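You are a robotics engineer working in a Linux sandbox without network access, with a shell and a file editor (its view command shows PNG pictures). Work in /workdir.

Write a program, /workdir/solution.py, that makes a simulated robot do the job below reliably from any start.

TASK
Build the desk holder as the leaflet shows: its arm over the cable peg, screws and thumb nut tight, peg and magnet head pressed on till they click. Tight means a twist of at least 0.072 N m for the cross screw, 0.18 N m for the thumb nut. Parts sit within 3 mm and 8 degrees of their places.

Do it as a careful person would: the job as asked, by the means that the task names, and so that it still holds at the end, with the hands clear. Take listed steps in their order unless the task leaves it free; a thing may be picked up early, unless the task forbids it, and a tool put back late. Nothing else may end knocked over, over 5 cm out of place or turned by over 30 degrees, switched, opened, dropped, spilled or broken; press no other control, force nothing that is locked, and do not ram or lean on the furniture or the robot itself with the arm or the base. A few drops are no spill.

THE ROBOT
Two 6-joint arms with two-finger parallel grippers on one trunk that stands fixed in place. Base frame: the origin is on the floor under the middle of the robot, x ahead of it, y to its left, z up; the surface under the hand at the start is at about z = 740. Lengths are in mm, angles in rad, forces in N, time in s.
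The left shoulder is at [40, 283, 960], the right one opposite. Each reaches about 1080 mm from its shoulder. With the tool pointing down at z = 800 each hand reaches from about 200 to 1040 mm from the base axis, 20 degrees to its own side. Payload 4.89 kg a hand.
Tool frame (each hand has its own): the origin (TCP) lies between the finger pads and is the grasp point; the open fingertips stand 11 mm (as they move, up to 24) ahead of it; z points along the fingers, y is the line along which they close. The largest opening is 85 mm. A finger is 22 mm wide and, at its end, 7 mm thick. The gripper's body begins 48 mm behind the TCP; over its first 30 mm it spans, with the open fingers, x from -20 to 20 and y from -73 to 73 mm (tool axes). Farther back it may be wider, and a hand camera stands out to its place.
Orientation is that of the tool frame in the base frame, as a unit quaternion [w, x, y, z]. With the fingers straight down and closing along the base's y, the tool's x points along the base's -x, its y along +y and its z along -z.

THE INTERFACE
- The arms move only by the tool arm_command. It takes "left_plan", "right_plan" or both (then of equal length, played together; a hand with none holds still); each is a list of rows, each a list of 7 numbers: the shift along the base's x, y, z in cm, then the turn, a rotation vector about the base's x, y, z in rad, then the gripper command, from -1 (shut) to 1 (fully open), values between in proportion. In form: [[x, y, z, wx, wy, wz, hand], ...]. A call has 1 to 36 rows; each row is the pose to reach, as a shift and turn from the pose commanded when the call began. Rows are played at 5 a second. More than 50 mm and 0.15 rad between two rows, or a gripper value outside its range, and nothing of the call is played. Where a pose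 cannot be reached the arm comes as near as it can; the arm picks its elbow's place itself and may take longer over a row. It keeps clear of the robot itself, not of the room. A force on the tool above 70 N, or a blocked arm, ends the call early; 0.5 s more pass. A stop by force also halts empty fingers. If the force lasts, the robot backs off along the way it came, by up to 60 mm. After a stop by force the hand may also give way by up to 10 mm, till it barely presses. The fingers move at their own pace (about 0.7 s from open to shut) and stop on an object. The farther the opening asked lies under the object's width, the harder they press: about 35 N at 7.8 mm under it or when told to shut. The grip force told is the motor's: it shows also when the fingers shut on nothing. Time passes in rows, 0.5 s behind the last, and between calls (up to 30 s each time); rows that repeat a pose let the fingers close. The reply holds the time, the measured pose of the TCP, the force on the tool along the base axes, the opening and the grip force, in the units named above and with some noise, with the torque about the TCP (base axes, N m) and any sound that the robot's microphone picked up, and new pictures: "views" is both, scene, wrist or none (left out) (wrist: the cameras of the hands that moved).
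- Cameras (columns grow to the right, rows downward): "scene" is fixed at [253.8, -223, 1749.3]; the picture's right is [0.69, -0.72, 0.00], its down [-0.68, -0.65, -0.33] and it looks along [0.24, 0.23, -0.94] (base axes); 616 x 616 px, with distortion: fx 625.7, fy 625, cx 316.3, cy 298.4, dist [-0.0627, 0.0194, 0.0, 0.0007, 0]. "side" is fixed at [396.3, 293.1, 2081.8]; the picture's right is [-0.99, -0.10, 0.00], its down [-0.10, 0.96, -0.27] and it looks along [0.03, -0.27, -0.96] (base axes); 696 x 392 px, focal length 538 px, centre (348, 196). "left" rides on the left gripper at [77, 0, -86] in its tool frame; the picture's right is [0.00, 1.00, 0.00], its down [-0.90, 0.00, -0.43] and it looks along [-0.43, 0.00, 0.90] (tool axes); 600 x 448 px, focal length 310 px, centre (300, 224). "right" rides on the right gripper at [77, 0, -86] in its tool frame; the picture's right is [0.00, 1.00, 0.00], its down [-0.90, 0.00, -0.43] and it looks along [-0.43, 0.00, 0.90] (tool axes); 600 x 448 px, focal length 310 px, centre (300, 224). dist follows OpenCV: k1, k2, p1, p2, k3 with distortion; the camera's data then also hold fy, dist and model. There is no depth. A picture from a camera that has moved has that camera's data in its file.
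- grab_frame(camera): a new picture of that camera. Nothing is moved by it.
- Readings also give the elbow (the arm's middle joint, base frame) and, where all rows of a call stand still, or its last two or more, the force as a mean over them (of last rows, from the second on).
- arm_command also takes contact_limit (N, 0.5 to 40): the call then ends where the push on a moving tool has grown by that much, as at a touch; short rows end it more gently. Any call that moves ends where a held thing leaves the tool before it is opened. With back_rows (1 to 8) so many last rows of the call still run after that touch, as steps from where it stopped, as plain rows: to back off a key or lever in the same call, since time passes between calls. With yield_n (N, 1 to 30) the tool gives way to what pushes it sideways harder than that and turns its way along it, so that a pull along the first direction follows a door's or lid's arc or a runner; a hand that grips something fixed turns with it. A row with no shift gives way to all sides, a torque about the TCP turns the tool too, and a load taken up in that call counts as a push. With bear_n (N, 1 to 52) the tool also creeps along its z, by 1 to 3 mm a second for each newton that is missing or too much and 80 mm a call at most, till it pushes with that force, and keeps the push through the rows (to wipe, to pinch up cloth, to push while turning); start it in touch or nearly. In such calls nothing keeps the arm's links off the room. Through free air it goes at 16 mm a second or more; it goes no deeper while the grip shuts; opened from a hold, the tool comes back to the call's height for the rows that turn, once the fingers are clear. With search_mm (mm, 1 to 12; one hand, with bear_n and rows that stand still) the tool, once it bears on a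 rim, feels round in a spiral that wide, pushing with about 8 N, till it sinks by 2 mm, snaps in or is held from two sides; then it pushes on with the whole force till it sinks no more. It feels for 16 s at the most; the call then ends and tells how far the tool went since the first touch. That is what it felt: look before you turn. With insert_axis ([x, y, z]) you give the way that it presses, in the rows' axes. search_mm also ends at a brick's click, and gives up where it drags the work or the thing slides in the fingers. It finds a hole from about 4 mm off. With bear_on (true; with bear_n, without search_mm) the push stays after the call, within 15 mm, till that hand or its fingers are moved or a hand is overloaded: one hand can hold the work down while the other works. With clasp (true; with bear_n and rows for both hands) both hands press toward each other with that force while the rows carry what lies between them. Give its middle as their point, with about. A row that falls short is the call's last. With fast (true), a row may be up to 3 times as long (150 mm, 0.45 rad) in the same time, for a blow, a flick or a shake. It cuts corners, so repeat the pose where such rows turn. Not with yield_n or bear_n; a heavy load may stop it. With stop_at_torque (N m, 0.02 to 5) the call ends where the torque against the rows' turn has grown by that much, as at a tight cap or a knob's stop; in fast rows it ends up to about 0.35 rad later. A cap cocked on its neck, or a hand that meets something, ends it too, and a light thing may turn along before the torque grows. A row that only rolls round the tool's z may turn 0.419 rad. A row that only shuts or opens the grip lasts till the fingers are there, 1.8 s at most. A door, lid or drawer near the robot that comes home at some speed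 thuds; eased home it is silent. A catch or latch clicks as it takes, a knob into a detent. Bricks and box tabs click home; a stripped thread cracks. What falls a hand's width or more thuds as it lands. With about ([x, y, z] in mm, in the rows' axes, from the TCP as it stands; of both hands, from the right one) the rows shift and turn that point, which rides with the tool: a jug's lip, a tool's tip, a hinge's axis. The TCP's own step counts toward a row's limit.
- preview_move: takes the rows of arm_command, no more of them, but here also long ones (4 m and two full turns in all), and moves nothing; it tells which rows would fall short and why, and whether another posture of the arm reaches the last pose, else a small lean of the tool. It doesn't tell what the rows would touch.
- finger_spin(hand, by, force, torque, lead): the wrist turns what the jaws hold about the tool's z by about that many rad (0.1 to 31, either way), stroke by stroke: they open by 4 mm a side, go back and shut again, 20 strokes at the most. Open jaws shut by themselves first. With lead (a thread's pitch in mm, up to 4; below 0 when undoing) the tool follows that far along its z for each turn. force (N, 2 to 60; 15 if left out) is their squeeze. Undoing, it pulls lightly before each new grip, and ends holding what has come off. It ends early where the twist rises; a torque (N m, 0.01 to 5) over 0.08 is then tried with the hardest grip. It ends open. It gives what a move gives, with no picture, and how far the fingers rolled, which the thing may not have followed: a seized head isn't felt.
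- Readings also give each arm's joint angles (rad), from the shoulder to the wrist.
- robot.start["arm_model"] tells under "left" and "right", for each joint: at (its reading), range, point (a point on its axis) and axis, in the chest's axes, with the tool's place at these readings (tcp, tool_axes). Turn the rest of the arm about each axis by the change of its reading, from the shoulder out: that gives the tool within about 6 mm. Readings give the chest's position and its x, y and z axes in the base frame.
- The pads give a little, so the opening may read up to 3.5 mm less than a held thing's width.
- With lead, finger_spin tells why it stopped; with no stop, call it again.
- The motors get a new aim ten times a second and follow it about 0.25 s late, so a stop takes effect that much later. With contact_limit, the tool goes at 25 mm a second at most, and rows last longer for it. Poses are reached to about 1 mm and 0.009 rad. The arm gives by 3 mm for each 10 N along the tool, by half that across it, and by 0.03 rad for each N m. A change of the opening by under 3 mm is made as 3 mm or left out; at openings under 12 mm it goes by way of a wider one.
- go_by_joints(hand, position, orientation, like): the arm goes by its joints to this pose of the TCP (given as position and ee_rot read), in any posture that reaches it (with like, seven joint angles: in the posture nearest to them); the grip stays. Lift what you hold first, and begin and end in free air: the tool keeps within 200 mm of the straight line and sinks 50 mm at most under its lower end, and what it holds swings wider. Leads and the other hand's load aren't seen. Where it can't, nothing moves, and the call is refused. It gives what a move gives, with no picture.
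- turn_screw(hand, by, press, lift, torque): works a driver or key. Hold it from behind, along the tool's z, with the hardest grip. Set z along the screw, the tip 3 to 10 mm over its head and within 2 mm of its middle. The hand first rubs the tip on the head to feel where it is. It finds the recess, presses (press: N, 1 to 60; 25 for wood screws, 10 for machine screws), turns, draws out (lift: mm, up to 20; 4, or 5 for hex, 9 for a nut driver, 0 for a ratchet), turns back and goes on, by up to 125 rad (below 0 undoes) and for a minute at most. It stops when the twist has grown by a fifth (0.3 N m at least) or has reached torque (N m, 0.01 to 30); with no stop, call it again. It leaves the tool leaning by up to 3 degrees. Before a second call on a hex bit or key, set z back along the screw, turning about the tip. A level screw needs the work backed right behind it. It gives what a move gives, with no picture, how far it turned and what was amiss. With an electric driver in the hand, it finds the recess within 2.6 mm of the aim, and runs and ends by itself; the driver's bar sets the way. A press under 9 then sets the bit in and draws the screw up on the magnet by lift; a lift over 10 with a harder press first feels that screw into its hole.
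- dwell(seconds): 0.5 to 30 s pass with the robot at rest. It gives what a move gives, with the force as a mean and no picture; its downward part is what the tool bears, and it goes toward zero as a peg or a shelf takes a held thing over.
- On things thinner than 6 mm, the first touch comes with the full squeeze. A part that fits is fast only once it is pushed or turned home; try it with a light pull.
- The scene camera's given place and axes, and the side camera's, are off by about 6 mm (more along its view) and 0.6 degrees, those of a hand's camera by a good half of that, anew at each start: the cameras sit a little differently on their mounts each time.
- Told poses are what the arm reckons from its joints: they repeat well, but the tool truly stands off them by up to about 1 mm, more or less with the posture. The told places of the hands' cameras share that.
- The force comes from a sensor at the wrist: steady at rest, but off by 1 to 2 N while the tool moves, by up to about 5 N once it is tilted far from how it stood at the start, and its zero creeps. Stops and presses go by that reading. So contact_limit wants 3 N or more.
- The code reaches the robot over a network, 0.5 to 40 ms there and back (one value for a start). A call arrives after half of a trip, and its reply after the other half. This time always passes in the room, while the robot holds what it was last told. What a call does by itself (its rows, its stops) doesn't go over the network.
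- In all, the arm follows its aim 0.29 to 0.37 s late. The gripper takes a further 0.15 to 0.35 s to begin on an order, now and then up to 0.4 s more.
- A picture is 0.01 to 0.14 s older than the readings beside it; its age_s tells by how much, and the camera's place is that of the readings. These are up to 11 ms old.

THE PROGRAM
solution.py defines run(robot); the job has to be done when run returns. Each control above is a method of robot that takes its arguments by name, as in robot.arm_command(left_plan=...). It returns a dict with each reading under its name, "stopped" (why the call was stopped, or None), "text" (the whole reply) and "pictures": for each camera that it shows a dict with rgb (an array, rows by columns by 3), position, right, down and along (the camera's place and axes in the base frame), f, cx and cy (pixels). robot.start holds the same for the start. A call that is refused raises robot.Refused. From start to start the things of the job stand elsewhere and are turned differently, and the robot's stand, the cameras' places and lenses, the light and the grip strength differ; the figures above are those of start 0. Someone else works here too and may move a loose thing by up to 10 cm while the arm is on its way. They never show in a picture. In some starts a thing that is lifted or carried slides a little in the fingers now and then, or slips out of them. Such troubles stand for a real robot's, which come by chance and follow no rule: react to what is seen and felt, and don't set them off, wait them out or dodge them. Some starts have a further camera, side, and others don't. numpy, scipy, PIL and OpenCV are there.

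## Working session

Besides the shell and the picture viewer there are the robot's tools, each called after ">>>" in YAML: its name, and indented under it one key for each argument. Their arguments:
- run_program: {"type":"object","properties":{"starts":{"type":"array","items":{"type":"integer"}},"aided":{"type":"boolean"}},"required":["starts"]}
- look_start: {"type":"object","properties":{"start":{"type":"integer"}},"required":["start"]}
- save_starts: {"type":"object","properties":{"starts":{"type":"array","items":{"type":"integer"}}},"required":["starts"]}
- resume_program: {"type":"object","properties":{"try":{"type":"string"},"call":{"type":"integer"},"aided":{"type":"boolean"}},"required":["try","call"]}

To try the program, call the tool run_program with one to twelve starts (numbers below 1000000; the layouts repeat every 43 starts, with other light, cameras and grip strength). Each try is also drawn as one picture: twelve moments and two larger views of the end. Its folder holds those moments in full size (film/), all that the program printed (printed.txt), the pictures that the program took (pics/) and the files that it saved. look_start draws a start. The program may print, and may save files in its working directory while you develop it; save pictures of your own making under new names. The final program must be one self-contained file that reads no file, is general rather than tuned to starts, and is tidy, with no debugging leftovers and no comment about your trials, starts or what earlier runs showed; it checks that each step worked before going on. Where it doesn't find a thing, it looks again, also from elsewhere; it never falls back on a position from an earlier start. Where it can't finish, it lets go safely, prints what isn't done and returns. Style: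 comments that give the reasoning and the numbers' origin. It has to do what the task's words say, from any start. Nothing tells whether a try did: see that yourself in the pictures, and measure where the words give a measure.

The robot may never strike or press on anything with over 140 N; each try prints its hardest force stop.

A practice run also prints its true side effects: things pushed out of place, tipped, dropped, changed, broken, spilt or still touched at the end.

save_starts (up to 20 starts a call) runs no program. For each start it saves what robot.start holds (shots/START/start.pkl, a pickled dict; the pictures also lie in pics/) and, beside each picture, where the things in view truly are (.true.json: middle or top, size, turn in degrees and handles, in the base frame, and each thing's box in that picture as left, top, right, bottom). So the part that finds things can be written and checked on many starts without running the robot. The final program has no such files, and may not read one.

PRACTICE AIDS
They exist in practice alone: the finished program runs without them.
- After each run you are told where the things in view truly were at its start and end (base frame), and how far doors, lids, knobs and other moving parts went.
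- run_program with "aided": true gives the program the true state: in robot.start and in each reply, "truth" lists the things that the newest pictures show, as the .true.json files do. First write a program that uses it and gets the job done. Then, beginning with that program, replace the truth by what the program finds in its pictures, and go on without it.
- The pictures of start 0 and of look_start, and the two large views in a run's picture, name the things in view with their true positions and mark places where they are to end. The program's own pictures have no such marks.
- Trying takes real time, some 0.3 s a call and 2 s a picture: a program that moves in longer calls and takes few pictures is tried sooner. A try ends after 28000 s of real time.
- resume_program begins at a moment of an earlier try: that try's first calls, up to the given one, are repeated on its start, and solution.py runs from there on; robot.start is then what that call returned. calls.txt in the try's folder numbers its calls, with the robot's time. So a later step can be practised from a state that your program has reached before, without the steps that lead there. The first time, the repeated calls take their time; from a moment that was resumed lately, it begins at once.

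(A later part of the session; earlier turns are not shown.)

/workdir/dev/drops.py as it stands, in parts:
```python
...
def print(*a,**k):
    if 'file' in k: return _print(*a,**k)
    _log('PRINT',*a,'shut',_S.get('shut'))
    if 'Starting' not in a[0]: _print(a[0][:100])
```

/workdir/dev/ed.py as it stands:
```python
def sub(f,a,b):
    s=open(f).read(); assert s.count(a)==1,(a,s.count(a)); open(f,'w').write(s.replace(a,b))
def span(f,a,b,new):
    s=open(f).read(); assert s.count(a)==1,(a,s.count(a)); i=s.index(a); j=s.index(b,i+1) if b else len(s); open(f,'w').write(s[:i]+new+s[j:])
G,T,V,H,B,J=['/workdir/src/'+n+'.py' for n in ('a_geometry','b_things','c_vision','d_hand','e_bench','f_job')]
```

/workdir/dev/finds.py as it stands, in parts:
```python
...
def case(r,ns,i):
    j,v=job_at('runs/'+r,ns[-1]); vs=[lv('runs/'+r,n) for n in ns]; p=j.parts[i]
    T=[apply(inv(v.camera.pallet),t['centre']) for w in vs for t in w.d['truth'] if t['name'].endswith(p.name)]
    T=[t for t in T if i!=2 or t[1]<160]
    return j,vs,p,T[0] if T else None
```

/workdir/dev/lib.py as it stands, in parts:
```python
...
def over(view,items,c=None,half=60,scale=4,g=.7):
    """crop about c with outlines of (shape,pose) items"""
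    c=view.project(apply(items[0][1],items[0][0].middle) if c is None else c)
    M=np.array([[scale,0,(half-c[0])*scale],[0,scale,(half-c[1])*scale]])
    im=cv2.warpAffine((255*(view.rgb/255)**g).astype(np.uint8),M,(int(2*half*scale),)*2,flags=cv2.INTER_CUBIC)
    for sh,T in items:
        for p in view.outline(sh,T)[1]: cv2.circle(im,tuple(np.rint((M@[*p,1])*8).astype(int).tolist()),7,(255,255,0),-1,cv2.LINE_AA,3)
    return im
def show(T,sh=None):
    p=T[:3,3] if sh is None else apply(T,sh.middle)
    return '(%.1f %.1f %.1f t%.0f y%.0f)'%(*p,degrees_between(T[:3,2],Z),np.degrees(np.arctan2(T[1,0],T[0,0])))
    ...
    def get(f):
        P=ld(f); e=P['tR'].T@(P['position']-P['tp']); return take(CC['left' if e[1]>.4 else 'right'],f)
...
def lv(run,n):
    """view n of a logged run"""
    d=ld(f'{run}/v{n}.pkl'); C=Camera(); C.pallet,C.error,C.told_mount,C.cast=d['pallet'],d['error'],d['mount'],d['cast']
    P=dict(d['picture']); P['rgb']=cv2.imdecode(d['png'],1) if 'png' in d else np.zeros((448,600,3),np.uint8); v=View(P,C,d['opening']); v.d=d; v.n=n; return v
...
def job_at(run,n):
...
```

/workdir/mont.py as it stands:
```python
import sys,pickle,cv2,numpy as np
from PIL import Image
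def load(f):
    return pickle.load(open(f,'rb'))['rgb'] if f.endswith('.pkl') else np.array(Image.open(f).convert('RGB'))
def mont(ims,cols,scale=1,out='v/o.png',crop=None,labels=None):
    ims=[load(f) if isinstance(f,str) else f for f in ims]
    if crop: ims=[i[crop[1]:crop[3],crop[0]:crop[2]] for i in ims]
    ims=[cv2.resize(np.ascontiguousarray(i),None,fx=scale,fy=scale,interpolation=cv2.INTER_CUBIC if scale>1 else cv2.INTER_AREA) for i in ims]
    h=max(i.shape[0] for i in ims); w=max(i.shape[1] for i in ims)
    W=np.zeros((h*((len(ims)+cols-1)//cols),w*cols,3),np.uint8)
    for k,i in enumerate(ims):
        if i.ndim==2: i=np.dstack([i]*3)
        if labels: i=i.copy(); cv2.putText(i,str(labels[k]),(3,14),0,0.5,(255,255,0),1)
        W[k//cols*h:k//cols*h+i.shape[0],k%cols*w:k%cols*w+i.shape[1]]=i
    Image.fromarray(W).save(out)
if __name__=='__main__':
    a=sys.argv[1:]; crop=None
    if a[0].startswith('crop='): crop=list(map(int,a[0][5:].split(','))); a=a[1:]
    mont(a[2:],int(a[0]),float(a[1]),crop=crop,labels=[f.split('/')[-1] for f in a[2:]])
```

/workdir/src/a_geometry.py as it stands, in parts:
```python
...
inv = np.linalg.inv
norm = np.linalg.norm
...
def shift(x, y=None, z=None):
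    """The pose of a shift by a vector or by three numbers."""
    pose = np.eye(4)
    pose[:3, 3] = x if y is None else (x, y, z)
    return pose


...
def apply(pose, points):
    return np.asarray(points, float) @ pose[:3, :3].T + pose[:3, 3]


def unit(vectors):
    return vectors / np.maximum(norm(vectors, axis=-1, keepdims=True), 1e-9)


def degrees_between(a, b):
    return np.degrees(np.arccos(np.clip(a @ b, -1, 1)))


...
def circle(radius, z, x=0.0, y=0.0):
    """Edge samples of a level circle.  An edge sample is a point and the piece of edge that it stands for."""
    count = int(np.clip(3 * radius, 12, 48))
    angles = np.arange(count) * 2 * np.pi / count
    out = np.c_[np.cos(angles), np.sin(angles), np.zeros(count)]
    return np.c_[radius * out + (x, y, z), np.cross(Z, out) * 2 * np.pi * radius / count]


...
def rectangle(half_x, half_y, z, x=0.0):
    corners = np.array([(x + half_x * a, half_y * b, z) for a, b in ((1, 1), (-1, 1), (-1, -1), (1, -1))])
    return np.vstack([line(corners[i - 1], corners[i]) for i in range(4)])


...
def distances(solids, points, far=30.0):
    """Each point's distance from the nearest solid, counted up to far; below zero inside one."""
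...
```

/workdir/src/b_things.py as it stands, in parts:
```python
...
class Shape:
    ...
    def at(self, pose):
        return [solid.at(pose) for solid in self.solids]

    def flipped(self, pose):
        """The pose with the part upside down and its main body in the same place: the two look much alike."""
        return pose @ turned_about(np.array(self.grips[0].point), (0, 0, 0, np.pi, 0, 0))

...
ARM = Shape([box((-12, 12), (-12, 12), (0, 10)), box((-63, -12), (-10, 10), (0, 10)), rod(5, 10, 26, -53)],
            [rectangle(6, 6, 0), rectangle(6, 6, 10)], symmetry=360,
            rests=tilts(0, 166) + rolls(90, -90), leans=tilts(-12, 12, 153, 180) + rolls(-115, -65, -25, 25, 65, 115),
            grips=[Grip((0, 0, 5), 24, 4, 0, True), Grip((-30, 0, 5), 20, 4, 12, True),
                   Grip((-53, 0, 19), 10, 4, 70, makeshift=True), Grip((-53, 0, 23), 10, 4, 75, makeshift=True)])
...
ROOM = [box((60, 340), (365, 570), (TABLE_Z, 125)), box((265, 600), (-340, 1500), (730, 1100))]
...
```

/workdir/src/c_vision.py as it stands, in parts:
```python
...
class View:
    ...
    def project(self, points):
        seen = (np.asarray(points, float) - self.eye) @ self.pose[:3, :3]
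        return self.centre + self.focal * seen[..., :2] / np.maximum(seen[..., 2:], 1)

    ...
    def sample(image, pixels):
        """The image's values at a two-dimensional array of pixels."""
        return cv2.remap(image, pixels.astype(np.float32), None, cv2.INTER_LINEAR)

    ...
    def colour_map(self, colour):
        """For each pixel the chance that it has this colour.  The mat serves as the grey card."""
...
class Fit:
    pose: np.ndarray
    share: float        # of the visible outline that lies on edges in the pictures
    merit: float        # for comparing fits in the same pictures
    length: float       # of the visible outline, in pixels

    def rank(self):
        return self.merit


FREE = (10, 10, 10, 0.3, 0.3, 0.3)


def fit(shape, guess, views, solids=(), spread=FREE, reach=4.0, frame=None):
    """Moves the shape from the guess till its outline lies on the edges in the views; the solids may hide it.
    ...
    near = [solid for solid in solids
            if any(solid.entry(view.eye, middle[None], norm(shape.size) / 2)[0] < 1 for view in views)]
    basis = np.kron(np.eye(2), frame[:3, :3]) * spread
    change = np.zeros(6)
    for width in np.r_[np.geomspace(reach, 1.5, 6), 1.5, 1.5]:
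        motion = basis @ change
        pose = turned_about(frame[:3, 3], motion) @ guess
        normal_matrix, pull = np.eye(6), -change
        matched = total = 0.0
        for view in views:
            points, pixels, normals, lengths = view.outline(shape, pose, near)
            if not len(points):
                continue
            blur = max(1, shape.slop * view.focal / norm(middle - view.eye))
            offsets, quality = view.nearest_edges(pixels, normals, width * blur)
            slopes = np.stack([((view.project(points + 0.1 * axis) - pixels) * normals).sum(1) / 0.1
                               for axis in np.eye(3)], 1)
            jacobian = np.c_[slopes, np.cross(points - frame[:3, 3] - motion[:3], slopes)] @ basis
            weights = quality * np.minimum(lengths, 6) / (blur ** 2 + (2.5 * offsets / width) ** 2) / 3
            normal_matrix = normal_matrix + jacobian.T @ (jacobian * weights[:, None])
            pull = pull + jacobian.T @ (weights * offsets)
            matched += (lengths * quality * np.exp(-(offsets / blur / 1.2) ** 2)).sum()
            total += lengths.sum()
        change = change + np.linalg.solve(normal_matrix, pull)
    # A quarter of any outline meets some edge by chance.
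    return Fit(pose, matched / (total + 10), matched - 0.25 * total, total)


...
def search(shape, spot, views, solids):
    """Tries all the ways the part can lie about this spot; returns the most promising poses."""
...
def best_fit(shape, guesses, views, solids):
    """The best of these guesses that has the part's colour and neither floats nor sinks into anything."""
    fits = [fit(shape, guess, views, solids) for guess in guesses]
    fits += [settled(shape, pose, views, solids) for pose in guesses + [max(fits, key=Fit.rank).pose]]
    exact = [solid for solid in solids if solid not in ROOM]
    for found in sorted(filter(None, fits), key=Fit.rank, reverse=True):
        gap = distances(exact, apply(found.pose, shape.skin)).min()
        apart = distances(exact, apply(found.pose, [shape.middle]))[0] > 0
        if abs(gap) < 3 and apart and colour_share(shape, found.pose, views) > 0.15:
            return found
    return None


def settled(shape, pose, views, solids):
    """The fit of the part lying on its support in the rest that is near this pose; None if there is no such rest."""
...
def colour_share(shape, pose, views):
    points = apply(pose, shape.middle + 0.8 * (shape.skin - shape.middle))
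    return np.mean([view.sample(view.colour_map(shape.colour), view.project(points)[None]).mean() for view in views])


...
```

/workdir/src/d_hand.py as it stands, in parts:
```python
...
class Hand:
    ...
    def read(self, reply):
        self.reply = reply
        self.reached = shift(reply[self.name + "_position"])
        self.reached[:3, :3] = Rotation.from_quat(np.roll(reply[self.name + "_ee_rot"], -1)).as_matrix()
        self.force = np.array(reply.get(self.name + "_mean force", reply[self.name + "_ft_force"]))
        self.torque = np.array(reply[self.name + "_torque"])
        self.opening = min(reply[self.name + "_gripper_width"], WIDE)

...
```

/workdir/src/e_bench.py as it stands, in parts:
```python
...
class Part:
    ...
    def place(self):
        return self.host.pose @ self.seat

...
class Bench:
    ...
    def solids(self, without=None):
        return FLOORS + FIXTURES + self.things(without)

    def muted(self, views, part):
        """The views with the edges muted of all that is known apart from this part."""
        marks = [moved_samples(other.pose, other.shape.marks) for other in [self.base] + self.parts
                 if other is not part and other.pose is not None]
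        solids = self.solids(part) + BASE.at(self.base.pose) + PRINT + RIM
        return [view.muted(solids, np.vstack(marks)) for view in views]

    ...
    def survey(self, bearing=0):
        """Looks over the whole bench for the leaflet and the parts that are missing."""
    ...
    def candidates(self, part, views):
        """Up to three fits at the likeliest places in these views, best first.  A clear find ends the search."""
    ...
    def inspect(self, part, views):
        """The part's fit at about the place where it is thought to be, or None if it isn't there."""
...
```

```bash
cd /workdir && cat dev/lib.py; cat dev/insp.py; cat build.sh
```

```text
import sys,glob,pickle,time; sys.path[:0]=['/workdir','/workdir/dev']
exec(''.join(open(f).read() for f in sorted(glob.glob('/workdir/src/*.py'))))
from mont import mont
np.set_printoptions(suppress=True,precision=2,linewidth=200)
def ld(f): return pickle.load(open(f,'rb'))
def tool_of(P):
    T=shift(P['tp']); T[:3,:3]=P['tR']; return T
def take(C,f):
    P=ld(f); v=C.take(P,tool_of(P),P['width']); v.P=P; return v
def over(view,items,c=None,half=60,scale=4,g=.7):
    """crop about c with outlines of (shape,pose) items"""
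    c=view.project(apply(items[0][1],items[0][0].middle) if c is None else c)
    M=np.array([[scale,0,(half-c[0])*scale],[0,scale,(half-c[1])*scale]])
    im=cv2.warpAffine((255*(view.rgb/255)**g).astype(np.uint8),M,(int(2*half*scale),)*2,flags=cv2.INTER_CUBIC)
    for sh,T in items:
        for p in view.outline(sh,T)[1]: cv2.circle(im,tuple(np.rint((M@[*p,1])*8).astype(int).tolist()),7,(255,255,0),-1,cv2.LINE_AA,3)
    return im
def show(T,sh=None):
    p=T[:3,3] if sh is None else apply(T,sh.middle)
    return '(%.1f %.1f %.1f t%.0f y%.0f)'%(*p,degrees_between(T[:3,2],Z),np.degrees(np.arctan2(T[1,0],T[0,0])))
def cams11():
    O=np.array([485,70,752.]); CC={}
    for h in('right','left'):
        C=CC[h]=Camera(); C.pallet=C.first_guess=shift(O)
        for f in sorted(glob.glob(f'runs/004_start11/cal_{h}_*.pkl')): C.learn(take(C,f))
    def get(f):
        P=ld(f); e=P['tR'].T@(P['position']-P['tp']); return take(CC['left' if e[1]>.4 else 'right'],f)
    return get
def lv(run,n):
    """view n of a logged run"""
    d=ld(f'{run}/v{n}.pkl'); C=Camera(); C.pallet,C.error,C.told_mount,C.cast=d['pallet'],d['error'],d['mount'],d['cast']
    P=dict(d['picture']); P['rgb']=cv2.imdecode(d['png'],1) if 'png' in d else np.zeros((448,600,3),np.uint8); v=View(P,C,d['opening']); v.d=d; v.n=n; return v
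SH=[PEG,COLUMN,SCREW,SCREW,DRIVER,COVER,ARM,WASHER,NUT,HEAD]
def world(v,without=()):
    L=copy.copy(LEAFLET); L.pose,L.half=v.d['leaflet']
    return FLOORS+FIXTURES+ROOM+[L]+[s for i,(sh,T) in enumerate(zip(SH,v.d['poses'])) if T is not None and i not in without for s in sh.at(T)]
class Stub:
    class Refused(Exception): pass
    def __init__(s): s.start=ld(sorted(glob.glob('/workdir/shots/*/start.pkl'))[0])
    def preview_move(s,**k): return {'text':'ok'}
def job_at(run,n):
    v=lv(run,n); j=Job(Stub())
    for h in j.hands: h.camera=v.camera; h.camera.sightings=[1]
    j.park=lambda:None
    for p,T in zip(j.parts,v.d['poses']): p.pose=T
    j.base.pose=v.d['base']; L=copy.copy(LEAFLET); L.pose,L.half=v.d['leaflet']; j.leaflet=L
    j.hand=[h for h in j.hands if h.name==v.d['hand']][0]
    j.hand.reached=j.hand.aim=v.camera.pallet@v.tool
    return j,v
def att(T):
    a=np.degrees(attitude(T)); return '[%.0f %.0f %.0f lean %.0f %.0f spin %.0f]'%(*T[:3,3],*a)
def tryplan(j,p):
    t=time.time()
    try: x=j.plan(p); print(p.name,'%.1f'%(time.time()-t),x.hand.name,att(x.pose@x.hold),att(x.goal@x.hold),x.opening,x.grip.point,x.grip.past,x.final,show(x.goal)); return x
    except AttributeError: print(p.name,'FAIL %.1f'%(time.time()-t))
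def last(r): return len(glob.glob(r+'/v*.pkl'))
def tr(v,names): return [(t['name'].split()[-1],*map(int,t['centre']),int(t['yaw']),t['tilt']) for t in v.d['truth'] if any(t['name'].endswith(n) for n in names)]
# re-run every logged inspection and first survey against truth
exec(open('/workdir/dev/lib.py').read())
import re,os
for R in sum((sorted(glob.glob('runs/'+a)) for a in sys.argv[1:]),[]):
    L=open(R+'/log.txt').read(); out=[]
    m=re.search(r'candidates .* v(\d+)',L); n=int(m[1]); j,v=job_at(R,n+1); vs=[lv(R,k) for k in range(n-3,n+1)]
    for w in vs: w.camera=vs[-1].camera; w.place()
    for p in j.parts: p.pose=p.home
    it=iter(vs); j.view_of=lambda *a:next(it); j.survey()
    def err(p,pose,vs):
        T=[apply(inv(w.camera.pallet),t['centre']) for w in vs for t in w.d['truth'] or [] if t['name'].endswith(p.name)]
        return min([norm(apply(pose,p.shape.middle)-t) for t in T],default=99)
    out.append('survey '+' '.join(p.name[-3:]+('-' if p.pose is None else '%.0f'%err(p,p.pose,vs)) for p in j.parts if p.home is None)+' |')
    for m in [] if os.environ.get("S") else re.finditer(r'inspect \[(.*?)\] -> (None|mid\((\S+) (\S+) .* t(\S+) .* s(\S+)) v(\d+)',L):
        n=int(m[7]); j,v=job_at(R,n); vs=[lv(R,n-1),v]
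        ps=[q for q in j.parts if q.name==m[1] and q.pose is not None]
        if not ps: continue
        p=min(ps,key=lambda q:norm(v.project(apply(q.pose,q.shape.middle))-(300,170)))
        if p.is_home and m[2]!='None': continue
        f=j.inspect(p,vs)
        out.append('%s %s>%s'%(p.name[-3:],m[6] and 't%d%s'%(float(m[5]),m[6][1:]),f and 't%d%s e%.0f'%(degrees_between(f.pose[:3,2],Z),('%.2f'%f.share)[1:],err(p,f.pose,vs))))
    print(R[5:],'; '.join(out),flush=True)
#!/bin/sh
# ./build.sh  -> with logging ; ./build.sh final -> clean
cd /workdir
if [ "$1" = final ]; then cat src/*.py > solution.py; else cat src/*.py dev/log.py $1 > solution.py; fi
python3 -c "import runpy; runpy.run_path('solution.py')" ; rm -f log.txt; wc -l solution.py
```

```bash
cd /workdir && awk '/INJECT magnet/{f=1} f' runs/037_start62/log.txt | grep -v -E "home_in|feel|bear_n': 4|'touch'" | awk '/CYCLE magnet/{g=1} g' | cut -c1-200 | sed -n 6,24p
```

```text
  384 set_down [] -> None 
  384 ===== turn #277 cpu 75
  391 inspect [arm] -> mid(75.3 -129.9 21.0 t0.0 y-0.1) s0.73 v44 true(76 -130 22 t0)
  391 plan [arm] -> plan right pick[86 -130 27 lean -0 -45 spin 180] put[-126 -147 26 lean -22 -39 spin -30] open38 grip[0 0 5]/4.0 w24.0 a0.0 final=0 v44
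  411 pick [arm] -> None v45 (100.7 -130.0 8.0 t0.0 y0.1) w24.0
  422    #304 arm_comma {'contact_limit': 9} p [459.3, -127.2, 820.9] F [1.7, 0.6, 0.9] T -0.13 w 0.0 ['stopped in row 13 (right hand): the held thing left the tool']
  422 !! set_down Retry stopped in row 13 (right hand): the held thing left the tool; the commanded pose is now the measured one v45 
  422 PRINT Starting over with turn: stopped in row 13 (right hand): the held thing left the tool; the commanded pose is now the measured one shut 24.0
  432 inspect [arm] -> mid(-138.5 -148.4 15.7 t4.1 y-18.7) s0.60 v47 true(-139 -148 -1 t176)
  432 plan [arm] -> plan right pick[-149 -145 28 lean -9 -30 spin -19] put[-110 -156 50 lean 28 48 spin -30] open34 grip[-30   0   5]/4.0 w20.0 a5.0 final=0 v47
  455 pick [arm] -> None v48 (-114.7 -156.2 1.0 t4.1 y-19.0) w21.1
  461 check_hold v49 d [-0.26  0.03  0.15] [0.02 0.24 0.03] fit(-130.9 -143.6 29.5 t90.3 y111.1) s0.37 m58
  471 lower [] -> -0.23 
  475 set_down [] -> None 
  475 ===== turn #340 cpu 84
  484 inspect [arm] -> None v51 true(-133 -142 37 t90)
  484 candidates [arm] -> [] v51
  510 inspect [arm] -> None v53 true(-133 -142 37 t90)
  528 candidates [arm] -> [] v57
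```

```bash
cd /workdir && cat > /tmp/t.py <<'E'
exec(open('/workdir/dev/lib.py').read())
ims=[]
for R,n in(('runs/037_start59',47),('runs/037_start62',51),('runs/037_start58',55)):
    j,v=job_at(R,n); vs=[lv(R,n-1),v]; p=j.arm
    print(R,show(p.pose),show(p.pose,ARM))
    sol=j.solids(p); mu=j.muted(vs,p)
    f=fit(ARM,p.pose,mu,sol); print('fit',show(f.pose,ARM),f.share,f.merit)
    s=settled(ARM,p.pose,mu,sol); print('settled',s and (show(s.pose,ARM),s.share))
    ex=[s for s in sol if s not in ROOM]
    print('gap',distances(ex,apply(f.pose,ARM.skin)).min(),distances(ex,apply(f.pose,[ARM.middle])),'col',colour_share(ARM,f.pose,mu),[colour_share(ARM,f.pose,[w]) for w in mu])
    ims+=[over(w,[(ARM,f.pose)],half=80,scale=2) for w in vs]
mont(ims,3) if 0 else cv2.imwrite('v/o.png',np.vstack([np.hstack(ims[0::2]),np.hstack(ims[1::2])])[...,::-1])
E
python3 /tmp/t.py
```

```text
runs/037_start59 (-86.4 -281.5 11.6 t90 y-143) (-79.8 -270.2 37.0 t90 y-143)
fit (-79.6 -270.4 36.6 t90 y62) 0.5706189355017504 341.1560826939427
settled None
gap -1.0148155895282578 [30.] col 0.03543602 [np.float32(0.028364982), np.float32(0.042507052)]
runs/037_start62 (-131.6 -143.6 11.8 t91 y131) (-120.2 -150.3 37.1 t91 y131)
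fit (-120.4 -150.2 37.6 t90 y-159) 0.46240230867283766 244.08573934923783
settled None
gap 0.06173510929484216 [30.] col 0.04781106 [np.float32(0.057307594), np.float32(0.038314532)]
runs/037_start58 (-113.1 29.7 12.7 t90 y-61) (-100.1 29.7 38.2 t90 y-61)
fit (-99.0 29.7 37.0 t89 y5) 0.5885978998797629 350.5564381416002
settled None
gap -0.6840914980104245 [30.] col 0.17405398 [np.float32(0.21951325), np.float32(0.12859471)]
```

View /workdir/v/o.png

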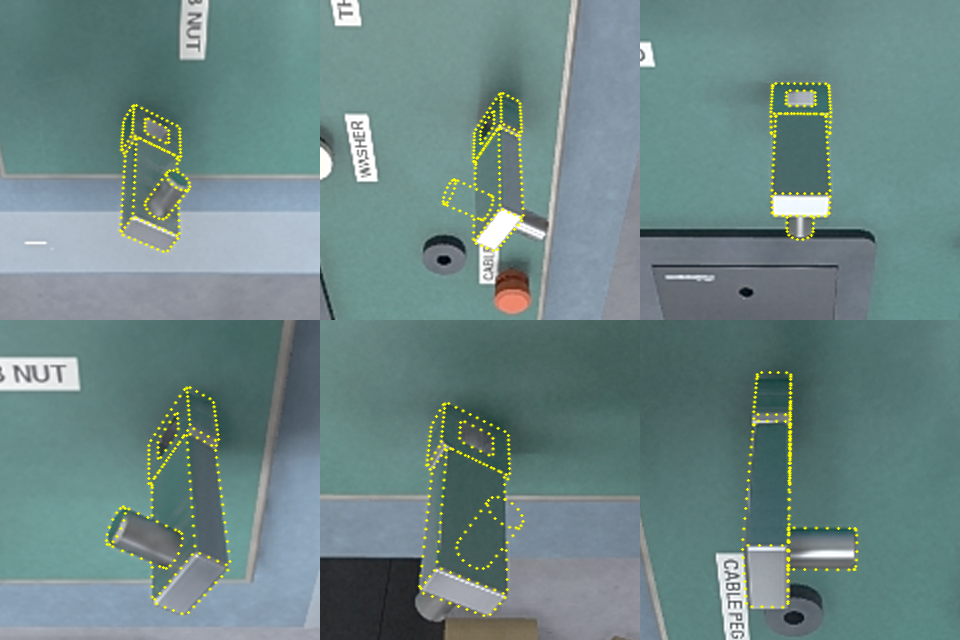

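```bash
cd /workdir && cat > /tmp/t.py <<'E'
exec(open('/workdir/dev/lib.py').read())
ims=[]
for R,n in(('runs/037_start62',47),('runs/037_start59',134),('runs/037_start62',106)):
    j,v=job_at(R,n); vs=[lv(R,n-1),v]; p=j.arm
    sol=j.solids(p); mu=j.muted(vs,p); ex=[s for s in sol if s not in ROOM]
    f=j.inspect(p,vs); print(R,'fit',show(f.pose,ARM),f.share,f.merit,f.length)
    g=fit(ARM,ARM.flipped(f.pose),mu,sol); print('flip',show(g.pose,ARM),g.share,g.merit,'gap',distances(ex,apply(g.pose,ARM.skin)).min())
    print('shifted',[round(fit(ARM,f.pose@shift(d*a),mu,sol,(0,)*6,1.5).share,2) for a in np.eye(3) for d in(-6,6)])
    ims+=[over(w,[(ARM,f.pose)],half=80,scale=2) for w in vs]
cv2.imwrite('v/o.png',np.vstack([np.hstack(ims[0::2]),np.hstack(ims[1::2])])[...,::-1])
E
python3 /tmp/t.py
```

```text
runs/037_start62 fit (-138.6 -148.5 15.7 t4 y-19) 0.6002861266919582 437.0648998413419 1230.5998032103007
flip (-139.4 -147.8 -0.3 t176 y-19) 0.6837933181735294 483.68441727025265 gap -0.0861843703114058
shifted [np.float64(0.36), np.float64(0.38), np.float64(0.24), np.float64(0.24), np.float64(0.2), np.float64(0.22)]
runs/037_start59 fit (-32.1 -323.0 8.1 t123 y-1) 0.5532985429504047 362.78716211587147 1177.8961191540754
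flip (-32.1 -336.3 17.0 t57 y-2) 0.49417844726732113 261.595429126998 gap 9.840229160022496
shifted [np.float64(0.54), np.float64(0.54), np.float64(0.52), np.float64(0.55), np.float64(0.03), np.float64(0.05)]
runs/037_start62 fit (-153.6 -328.0 0.1 t124 y-177) 0.4822529118851751 287.6197207357274 1217.6260324205944
flip (-152.9 -340.3 10.5 t56 y-176) 0.4593734504085853 247.02058495922392 gap 1.6318787305672657
shifted [np.float64(0.48), np.float64(0.46), np.float64(0.46), np.float64(0.47), np.float64(0.02), np.float64(0.02)]
```

View /workdir/v/o.png

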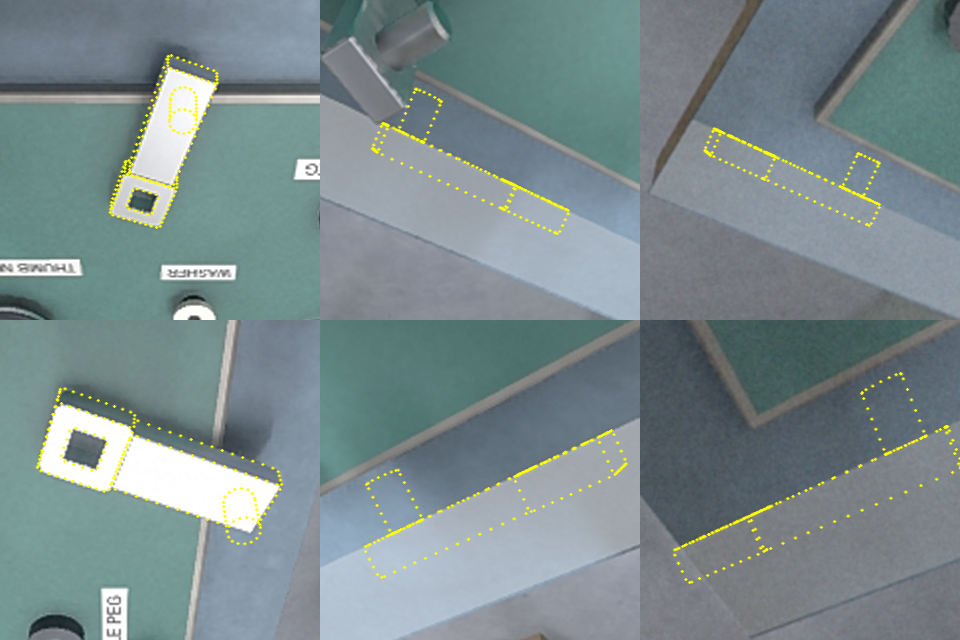

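```bash
cd /workdir && cp -r src /tmp/src_before && cat > /tmp/e.py <<'E'
exec(open('/workdir/dev/ed.py').read())
sub(V,'''    length: float       # of the visible outline, in pixels
''','''    length: float       # of the visible outline, in pixels
    weakest: float      # the share among the edges that run one way, for the way in which it is least
''')
sub(V,'''FREE = (10, 10, 10, 0.3, 0.3, 0.3)
''','''FREE = (10, 10, 10, 0.3, 0.3, 0.3)
COMPASS = circle(1, 0)[:6, :2]
''')
sub(V,'''        matched = total = 0.0
''','''        matched, total = np.zeros((2, 1 + len(COMPASS)))
''')
sub(V,'''            matched += (lengths * quality * np.exp(-(offsets / blur / 1.2) ** 2)).sum()
            total += lengths.sum()
''','''            kinds = np.c_[np.ones(len(points)), (unit(slopes[:, :2]) @ COMPASS.T) ** 4]     # all; by direction
            matched += (lengths * quality * np.exp(-(offsets / blur / 1.2) ** 2)) @ kinds
            total += lengths @ kinds
''')
sub(V,'''    # A quarter of any outline meets some edge by chance.
    return Fit(pose, matched / (total + 10), matched - 0.25 * total, total)
''','''    shares = matched / (total + 10)
    # A quarter of any outline meets some edge by chance.
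    return Fit(pose, shares[0], matched[0] - 0.25 * total[0], total[0], shares.min())
''')
E
python3 /tmp/e.py && cat > dev/stat2.py <<'E'
# every logged accepted inspection: refit from the logged pose; colour shares and weakest share
exec(open('/workdir/dev/lib.py').read())
import re,os
def top_share(shape,pose,views):
    skin=apply(pose,shape.skin); top=skin[distances(shape.at(pose),skin+Z)>0.6]
    pts=top.mean(0)+0.8*(top-top.mean(0))
    return np.mean([view.sample(view.colour_map(shape.colour), view.project(pts)[None]).mean() for view in views])
for R in sum((sorted(glob.glob('runs/'+a)) for a in sys.argv[1:]),[]):
    L=open(R+'/log.txt').read()
    for m in re.finditer(r'inspect \[(.*?)\] -> (None|mid\((\S+) (\S+) .* t(\S+) .* s(\S+)) v(\d+)',L):
        if m[2]=='None': continue
        n=int(m[7])
        try: j,v=job_at(R,n+1)
        except FileNotFoundError: continue
        vs=[lv(R,n-1),lv(R,n)]
        ps=[q for q in j.parts if q.name==m[1] and q.pose is not None and norm(apply(q.pose,q.shape.middle)[:2]-(float(m[3]),float(m[4])))<1]
        if not ps or ps[0].is_home: continue
        p=ps[0]
        T=[apply(inv(w.camera.pallet),t['centre']) for w in vs for t in w.d['truth'] or [] if t['name'].endswith(p.name)]
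        e=min([norm(apply(p.pose,p.shape.middle)-t) for t in T],default=99)
        mu=j.muted(vs,p); f=fit(p.shape,p.pose,mu,j.solids(p),(0,)*6,1.5)
        print(R[5:],n,p.name.split()[-1],'%.0f %.0f %.2f %.2f %.2f %.2f'%(e,degrees_between(p.pose[:3,2],Z),f.share,f.weakest,colour_share(p.shape,p.pose,mu),top_share(p.shape,p.pose,mu)),flush=True)
E
(python3 dev/stat2.py '034_*' '037_*' > /tmp/s1.txt &  python3 dev/stat2.py '033_*' '035_*' '036_*' > /tmp/s2.txt; wait); cat > /tmp/t.py <<'E'
import numpy as np,collections
rows=[l.split() for f in('/tmp/s1.txt','/tmp/s2.txt') for l in open(f)]
D=collections.defaultdict(list)
for r in rows: D[r[2],float(r[3])<7].append([float(x) for x in r[3:]])
np.set_printoptions(precision=2,suppress=True)
for k in sorted(D):
    a=np.array(D[k]); q=(0,5,50) if k[1] else (50,90,100)
    print(k,len(a),'share',np.percentile(a[:,2],q),'weak',np.percentile(a[:,3],q),'ratio',np.percentile(a[:,3]/a[:,2],q),'col',np.percentile(a[:,4],q),'top',np.percentile(a[:,5],q))
E
python3 /tmp/t.py
```

```text
('arm', False) 49 share [0.44 0.55 0.61] weak [0.06 0.28 0.54] ratio [0.13 0.6  0.92] col [0.59 0.85 0.98] top [0.75 0.86 0.97]
('arm', True) 83 share [0.32 0.47 0.61] weak [0.23 0.31 0.53] ratio [0.61 0.64 0.85] col [0.16 0.21 0.8 ] top [0.57 0.63 0.9 ]
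('column', True) 60 share [0.49 0.52 0.67] weak [0.43 0.48 0.61] ratio [0.84 0.86 0.93] col [0.29 0.31 0.43] top [0.57 0.6  0.71]
('cover', True) 56 share [0.51 0.62 0.73] weak [0.44 0.48 0.66] ratio [0.75 0.77 0.89] col [0.7  0.81 0.94] top [0.76 0.81 0.92]
('head', True) 71 share [0.43 0.5  0.59] weak [0.36 0.44 0.54] ratio [0.8  0.83 0.92] col [0.79 0.84 0.98] top [0.55 0.78 0.99]
('nut', True) 51 share [0.44 0.64 0.71] weak [0.39 0.57 0.65] ratio [0.81 0.86 0.92] col [0.98 0.98 1.  ] top [0.93 0.94 1.  ]
('peg', True) 82 share [0.46 0.5  0.62] weak [0.33 0.39 0.57] ratio [0.7  0.74 0.9 ] col [0.79 0.99 1.  ] top [0.82 0.96 1.  ]
('screw', False) 6 share [0.37 0.42 0.44] weak [0.32 0.32 0.32] ratio [0.8  0.86 0.86] col [0.57 0.81 0.81] top [0.58 0.71 0.72]
('screw', True) 179 share [0.31 0.36 0.46] weak [0.21 0.28 0.39] ratio [0.56 0.71 0.86] col [0.23 0.33 0.52] top [0.29 0.38 0.62]
('screwdriver', True) 26 share [0.37 0.5  0.58] weak [0.29 0.32 0.43] ratio [0.58 0.62 0.78] col [0.2  0.23 0.25] top [0.16 0.16 0.19]
('washer', True) 12 share [0.6  0.61 0.76] weak [0.48 0.52 0.69] ratio [0.8  0.83 0.91] col [0.91 0.92 0.94] top [0.9  0.9  0.94]
```

```bash
cd /workdir && cat > /tmp/e.py <<'E'
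exec(open('/workdir/dev/ed.py').read())
sub(V,'''    points = apply(pose, shape.middle + 0.8 * (shape.skin - shape.middle))
''','''    points = apply(pose, shape.skin)
    if shape.colour == "light":     # the sides of bare metal mirror the mat, so only what faces up counts
        points = points[distances(shape.at(pose), points + Z) > 0.6]
    points = 0.8 * points + 0.2 * points.mean(0)
''')
sub(V,'''        apart = distances(exact, apply(found.pose, [shape.middle]))[0] > 0
        if abs(gap) < 3 and apart and colour_share(shape, found.pose, views) > 0.15:
''','''        apart = distances(exact, apply(found.pose, [shape.balance]))[0] > 0
        all_round = found.weakest > 0.35 * found.share      # not merely strung along a straight edge of the bench
        if abs(gap) < 3 and apart and all_round and colour_share(shape, found.pose, views) > 0.15:
''')
sub(T,'''[rectangle(6, 6, 0), rectangle(6, 6, 10)], symmetry=360,''','''[rectangle(6, 6, 0), rectangle(6, 6, 10)], symmetry=360, balance=(-27, 0, 6),''')
E
python3 /tmp/e.py && cat > dev/reg.py <<'E'
# regression of inspections, surveys and candidates against truth; prints one line a case.  SRC=dir
import os
exec(open('/workdir/dev/lib.py').read().replace('/workdir/src',os.environ.get('SRC','/workdir/src')))
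import re
for R in sum((sorted(glob.glob('runs/'+a)) for a in sys.argv[1:]),[]):
    L=open(R+'/log.txt').read()
    def err(p,pose,vs):
        if pose is None: return -1
        T=[apply(inv(w.camera.pallet),t['centre']) for w in vs for t in w.d['truth'] or [] if t['name'].endswith(p.name)]
        return min([norm(apply(pose,p.shape.middle)-t) for t in T],default=99)
    for m in re.finditer(r'candidates \[(.*?)\] .* v(\d+)\n(?=(?:.*candidates.*\n)*(.*))',L):
        n=int(m[2]); j,v=job_at(R,n); k=4 if 'survey' in m[3] else 2; vs=[lv(R,i) for i in range(n-k+1,n+1)]
        for w in vs:
            if w.d['hand']==v.d['hand']: w.camera=vs[-1].camera; w.place()
        if n<13:
            if m[1]!='column': continue
            for p in j.parts: p.pose=p.home
            it=iter(vs); j.view_of=lambda *a:next(it); j.survey()
            for p in j.parts:
                if p.home is None: print(R[5:],n,'S',p.name.split()[-1],'%.0f'%err(p,p.pose,vs),flush=True)
            continue
        ps=[q for q in j.parts if q.name==m[1]]
        p=min(ps,key=lambda q:0 if q.pose is None else norm(v.project(apply(q.pose,q.shape.middle))-(300,170)))
        fs=j.candidates(p,vs); print(R[5:],n,'C',p.name.split()[-1],*['%.0f'%err(p,f.pose,vs) for f in fs] or [-1],flush=True)
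    for m in re.finditer(r'inspect \[(.*?)\] -> (None|mid\((\S+) (\S+) .* t(\S+) .* s(\S+)) v(\d+)',L):
        n=int(m[7]); j,v=job_at(R,n); vs=[lv(R,n-1),v]
        ps=[q for q in j.parts if q.name==m[1] and q.pose is not None]
        if not ps: continue
        p=min(ps,key=lambda q:norm(v.project(apply(q.pose,q.shape.middle))-(300,170)))
        if p.is_home and m[2]!='None': continue
        f=j.inspect(p,vs); print(R[5:],n,'I',p.name.split()[-1],'%.0f'%err(p,f and f.pose,vs),flush=True)
E
export OMP_NUM_THREADS=1 OPENBLAS_NUM_THREADS=1; (SRC=/tmp/src_before python3 dev/reg.py '03[3-7]_*' > /tmp/r0.txt 2>/tmp/r0.err & python3 dev/reg.py '03[3-7]_*' > /tmp/r1.txt 2>/tmp/r1.err; wait); wc -l /tmp/r0.txt /tmp/r1.txt; tail -3 /tmp/r?.err
```

```text
Still running in the background as job /tmp/bash_jobs.1000/10b01ebacc55 (pid 4752).
```

```bash
cd /workdir && wc -l /tmp/r0.txt /tmp/r1.txt; tail -n1 /tmp/r0.txt; tail -n 3 /tmp/r1.err; sleep 500; tail -n1 /tmp/r1.txt
```

```text
  373 /tmp/r0.txt
  364 /tmp/r1.txt
  737 total
034_start48 127 C cover 1
034_start51 41 C column -1
```

```bash
cd /workdir && cat > dev/regcmp.py <<'E'
import collections,sys
def rd(f): return {tuple(l.split()[:4]):[float(x) for x in l.split()[4:]] for l in open(f)}
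a,b=rd('/tmp/r0.txt'),rd('/tmp/r1.txt')
def c(v): return 'none' if v[0]<0 else 'ok' if v[0]<8 else 'later' if min(v)<8 else 'false'
C=collections.Counter()
for k in a:
    if k in b:
        C[k[2],c(a[k]),c(b[k])]+=1
        if c(a[k])!=c(b[k]) and c(b[k])!='ok' and not(c(a[k])=='false' and c(b[k])=='none'): print(*k,a[k],b[k])
print(sorted(C.items()))
E
python3 dev/regcmp.py; sleep 560
```

```text
034_start45 136 I screwdriver [3.0] [8.0]
[(('C', 'false', 'false'), 9), (('C', 'false', 'none'), 2), (('C', 'none', 'none'), 10), (('C', 'ok', 'ok'), 79), (('I', 'false', 'false'), 2), (('I', 'false', 'none'), 1), (('I', 'none', 'none'), 60), (('I', 'ok', 'false'), 1), (('I', 'ok', 'ok'), 267), (('S', 'none', 'none'), 1), (('S', 'ok', 'ok'), 29)]
```

```bash
sleep 575; tail -n1 /tmp/r1.txt
```

```text
035_start44 232 I arm -1
```

```bash
sleep 575; tail -n1 /tmp/r1.txt
```

```text
035_start50 71 I cover 1
```

```bash
sleep 575; tail -n1 /tmp/r1.txt
```

```text
035_start52 85 I arm 1
```

```bash
for i in $(seq 57); do pgrep -f dev/reg.py >/dev/null || break; sleep 10; done; tail -n1 /tmp/r1.txt
```

```text
036_start58 83 I head 1
```

```bash
cd /workdir && kill -- -$(cat /tmp/bash_jobs.1000/10b01ebacc55/pid); python3 dev/regcmp.py; cat > /tmp/t.py <<'E'
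exec(open('/workdir/dev/lib.py').read())
for R,ns in(('runs/037_start62',(47,51,77,106,109,140,196)),('runs/037_start59',(47,79,109,131,134,166,181,198,212,215)),('runs/037_start58',(51,55))):
  for n in ns:
    j,v=job_at(R,n); vs=[lv(R,n-1),v]; p=j.arm
    f=j.inspect(p,vs); print(R[-2:],n,f and (show(f.pose,ARM),round(f.share,2),round(f.weakest,2)))
for R,n in(('runs/037_start59',57),('runs/037_start62',57),('runs/037_start59',93)):
    j,v=job_at(R,n); vs=[lv(R,k) for k in range(n-3,n+1)]
    print([(show(f.pose,ARM),round(f.share,2)) for f in j.candidates(j.arm,vs)])
E
python3 /tmp/t.py
```

```text
034_start45 136 I screwdriver [3.0] [8.0]
035_start44 313 C arm [-1.0] [123.0, 91.0]
035_start46 66 I arm [2.0] [-1.0]
[(('C', 'false', 'false'), 54), (('C', 'false', 'none'), 11), (('C', 'later', 'later'), 1), (('C', 'none', 'false'), 1), (('C', 'none', 'none'), 42), (('C', 'ok', 'ok'), 175), (('I', 'false', 'false'), 5), (('I', 'false', 'none'), 15), (('I', 'none', 'none'), 248), (('I', 'ok', 'false'), 1), (('I', 'ok', 'none'), 1), (('I', 'ok', 'ok'), 480), (('S', 'none', 'none'), 1), (('S', 'ok', 'ok'), 74)]
62 47 ('(-139.4 -147.8 -0.4 t176 y-19)', np.float64(0.68), np.float64(0.65))
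62 51 ('(-134.5 -142.4 37.2 t90 y-142)', np.float64(0.56), np.float64(0.52))
62 77 None
62 106 None
62 109 None
62 140 None
62 196 None
59 47 ('(-79.6 -270.4 36.6 t90 y65)', np.float64(0.57), np.float64(0.5))
59 79 None
59 109 None
59 131 None
59 134 None
59 166 None
59 181 None
59 198 None
59 212 None
59 215 ('(-105.4 -319.0 12.0 t90 y55)', np.float64(0.47), np.float64(0.3))
58 51 ('(-100.1 29.7 7.2 t166 y-61)', np.float64(0.69), np.float64(0.51))
58 55 ('(-99.0 29.7 36.9 t89 y16)', np.float64(0.59), np.float64(0.53))
[('(-78.8 -251.8 12.0 t90 y78)', np.float64(0.34))]
[('(262.0 116.2 10.3 t65 y77)', np.float64(0.29))]
[('(-78.3 -252.0 12.0 t90 y78)', np.float64(0.32)), ('(-78.9 -273.4 7.2 t166 y-115)', np.float64(0.28))]
```

```bash
cd /workdir && cat > /tmp/t.py <<'E'
exec(open('/workdir/dev/lib.py').read())
R,n='runs/035_start46',66
j,v=job_at(R,n); vs=[lv(R,n-1),v]; p=j.arm; print(show(p.pose,ARM)); T=job_at(R,n+1)[0].arm.pose; print(show(T,ARM))
sol=j.solids(p); mu=j.muted(vs,p); ex=[s for s in sol if s not in ROOM]
G=[p.pose]+search(ARM,apply(p.pose,ARM.showy),mu,sol)
for f in sorted([fit(ARM,g,mu,sol) for g in G],key=Fit.rank)[::-1][:5]+[fit(ARM,T,mu,sol)]:
    print(show(f.pose,ARM),'%.2f %.2f m%.0f'%(f.share,f.weakest,f.merit),'gap %.1f'%distances(ex,apply(f.pose,ARM.skin)).min(),distances(ex,apply(f.pose,[ARM.balance])),'%.2f'%colour_share(ARM,f.pose,mu))
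E
python3 /tmp/t.py; grep -a "v66" runs/035_start46/log.txt | cut -c1-200
```

```text
(94.9 -85.6 13.1 t0 y5)
(124.8 -117.7 7.2 t166 y-11)
(106.2 -111.9 27.8 t15 y165) 0.26 0.25 m17 gap 5.3 [20.35] 0.61
(110.2 -111.2 14.3 t171 y-172) 0.24 0.15 m-5 gap 4.8 [21.41] 0.59
(103.7 -109.0 19.0 t178 y179) 0.24 0.20 m-5 gap 5.2 [25.62] 0.45
(116.3 -108.8 25.5 t38 y-5) 0.24 0.08 m-6 gap 4.0 [20.15] 0.69
(118.8 -111.5 13.6 t152 y-25) 0.24 0.08 m-11 gap -1.5 [20.5] 0.82
(124.7 -118.3 6.4 t165 y-12) 0.61 0.50 m402 gap -0.3 [13.59] 0.87
  669 inspect [arm] -> mid(124.8 -117.7 7.2 t166.0 y-11.4) s0.56 v66 true(124 -119 7 t165)
  669 plan [arm] -> plan left pick[138 -120 26 lean -10 -50 spin 169] put[-20 -189 28 lean -25 0 spin -90] open38 grip[0 0 5]/4.0 w24.0 a-5.0 final=0 v66
```

```bash
cd /workdir
./build.sh final && awk 'length>120' solution.py
```

```text
2021 solution.py
```

>>> run_program:
  starts: [69,70]

```text
start 69: the program ran to its end; ended at 1430 s after 645 calls; force stops 0; side effects: none; picture: runs/038_start69/film.png
truly, at the start (base frame, mm): flanged column middle [567.0, 82.0, 815.0], turned 111.0 degrees; foot cover middle [455.0, -130.0, 759.0], turned -162.0 degrees; holder arm middle [610.0, -210.0, 773.0], turned -90.0 degrees; nylon washer middle [495.0, -210.0, 762.0], turned -90.0 degrees; cross screw middle [515.0, 90.0, 771.0], turned -90.0 degrees; cross screw middle [515.0, 40.0, 771.0], turned -90.0 degrees; thumb nut middle [505.0, -264.0, 759.0], turned -109.0 degrees; magnet head middle [417.0, -220.0, 761.0], turned 91.0 degrees; cable peg middle [443.0, -308.0, 764.0], turned -65.0 degrees; cross screwdriver middle [553.0, 179.0, 854.0], turned 81.0 degrees; weighted base middle [575.0, -80.0, 758.0], turned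 -90.0 degrees; desk holder pallet middle [535.0, -80.0, 781.0], turned -90.0 degrees; desk holder leaflet middle [854.0, -119.0, 873.0], turned -86.0 degrees; green-sealed box middle [648.0, 385.0, 807.0], turned -90.0 degrees
truly, at the end (base frame, mm): flanged column middle [600.0, -80.0, 824.0], turned 90.0 degrees; foot cover middle [600.0, -79.0, 768.0], turned -90.0 degrees; holder arm middle [575.0, -80.0, 879.0], turned -91.0 degrees; nylon washer middle [601.0, -80.0, 878.0], turned -91.0 degrees; cross screw middle [600.0, -109.0, 763.0], turned 45.0 degrees; cross screw middle [600.0, -51.0, 763.0], turned 64.0 degrees; thumb nut middle [600.0, -80.0, 887.0], turned -122.0 degrees; magnet head middle [548.0, -79.0, 892.0], turned 149.0 degrees; cable peg middle [547.0, -80.0, 766.0], turned -64.0 degrees; export carton back bottom flap middle [646.0, 635.0, 751.0], turned to 0.0 degrees (shut 90.0, open 0.0); export carton right bottom flap middle [650.0, 605.0, 744.0], turned to -0.0 degrees (shut 90.0, open 0.0); green-sealed box middle [648.0, 385.0, 807.0], turned -90.0 degrees; export carton front bottom flap middle [646.0, 785.0, 742.0], turned to 0.0 degrees (shut 90.0, open 0.0)
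truly, parts that move: export carton back bottom flap turns from 90 (shut) to 0 (open) degrees: 0 at the start, 0 to 0 on the way, 0 at the end; export carton right bottom flap turns from 90 (shut) to 0 (open) degrees: -0 at the start, -0 to -0 on the way, -0 at the end; export carton front bottom flap turns from 90 (shut) to 0 (open) degrees: 0 at the start, 0 to 0 on the way, 0 at the end
Starting over with pressing on the magnet head: the hand fell short of its aim
The desk holder is built.

start 70: the program ran to its end; ended at 1499 s after 646 calls; force stops 0; side effects: none; picture: runs/038_start70/film.png
truly, at the start (base frame, mm): flanged column middle [277.0, 99.0, 815.0], turned 28.0 degrees; foot cover middle [294.0, -92.0, 759.0], turned 56.0 degrees; holder arm middle [510.0, -210.0, 773.0], turned -90.0 degrees; nylon washer middle [395.0, -210.0, 762.0], turned -90.0 degrees; cross screw middle [415.0, 90.0, 771.0], turned -90.0 degrees; cross screw middle [415.0, 40.0, 771.0], turned -90.0 degrees; thumb nut middle [580.0, -138.0, 759.0], turned -56.0 degrees; magnet head middle [378.0, -399.0, 756.0], turned -9.0 degrees; cable peg middle [587.0, -88.0, 764.0], turned -24.0 degrees; cross screwdriver middle [453.0, 178.0, 854.0], turned 81.0 degrees; desk holder leaflet middle [733.0, -139.0, 873.0], turned -92.0 degrees; weighted base middle [475.0, -80.0, 758.0], turned -90.0 degrees; desk holder pallet middle [435.0, -80.0, 781.0], turned -90.0 degrees; green-sealed box middle [548.0, 385.0, 807.0], turned -90.0 degrees; red-sealed box middle [606.0, 383.0, 807.0], turned -90.0 degrees; blue-sealed box middle [664.0, 385.0, 807.0], turned -90.0 degrees
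truly, at the end (base frame, mm): flanged column middle [500.0, -80.0, 824.0], turned -91.0 degrees; foot cover middle [500.0, -80.0, 768.0], turned -90.0 degrees; holder arm middle [475.0, -80.0, 879.0], turned -91.0 degrees; nylon washer middle [500.0, -81.0, 878.0], turned -88.0 degrees; thumb nut middle [500.0, -80.0, 887.0], turned -81.0 degrees; magnet head middle [448.0, -79.0, 892.0], turned 35.0 degrees; cable peg middle [447.0, -80.0, 766.0], turned -25.0 degrees; export carton back bottom flap middle [546.0, 635.0, 751.0], turned to 0.0 degrees (shut 90.0, open 0.0); green-sealed box middle [548.0, 385.0, 807.0], turned -90.0 degrees; export carton front bottom flap middle [546.0, 785.0, 742.0], turned to 0.0 degrees (shut 90.0, open 0.0); export carton left bottom flap middle [550.0, 815.0, 748.0], turned to 0.0 degrees (shut 90.0, open 0.0); export carton back wall middle [660.0, 635.0, 751.0], turned to 178.0 degrees (shut 90.0, open 0.0); red-sealed box middle [606.0, 383.0, 807.0], turned -90.0 degrees
truly, parts that move: export carton back bottom flap turns from 90 (shut) to 0 (open) degrees: 0 at the start, 0 to 0 on the way, 0 at the end; export carton front bottom flap turns from 90 (shut) to 0 (open) degrees: 0 at the start, 0 to 0 on the way, 0 at the end; export carton left bottom flap turns from 90 (shut) to 0 (open) degrees: 0 at the start, 0 to 0 on the way, 0 at the end; export carton back wall turns from 90 (shut) to 0 (open) degrees: 178 at the start, 178 to 178 on the way, 178 at the end; export carton right wall turns from 90 (shut) to 0 (open) degrees: 2 at the start, 2 to 2 on the way, 2 at the end; export carton right bottom flap turns from 90 (shut) to 0 (open) degrees: -0 at the start, -0 to -0 on the way, -0 at the end
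The desk holder is built.
```

```bash
cd /workdir && ls runs/038_start69; tail -n 62 runs/038_start69/calls.txt | cut -c1-260 | head -24
```

```text
calls.txt
film
film.png
pics
printed.txt
solution.py
584 1354.5 s arm_command
585 1355.9 s arm_command
586 1356.1 s preview_move
587 1356.1 s preview_move
588 1358.5 s arm_command
589 1360.3 s arm_command
590 1360.3 s grab_frame
591 1360.5 s preview_move
592 1360.6 s preview_move
593 1363.6 s arm_command
594 1363.6 s grab_frame
595 1364.5 s preview_move
596 1364.5 s preview_move
597 1366.7 s arm_command
598 1366.7 s grab_frame
599 1366.9 s preview_move
600 1367.0 s preview_move
601 1370.0 s arm_command
602 1370.0 s grab_frame
603 1372.7 s preview_move
604 1372.7 s preview_move
605 1374.3 s arm_command
606 1374.4 s preview_move
607 1376.0 s arm_command
```

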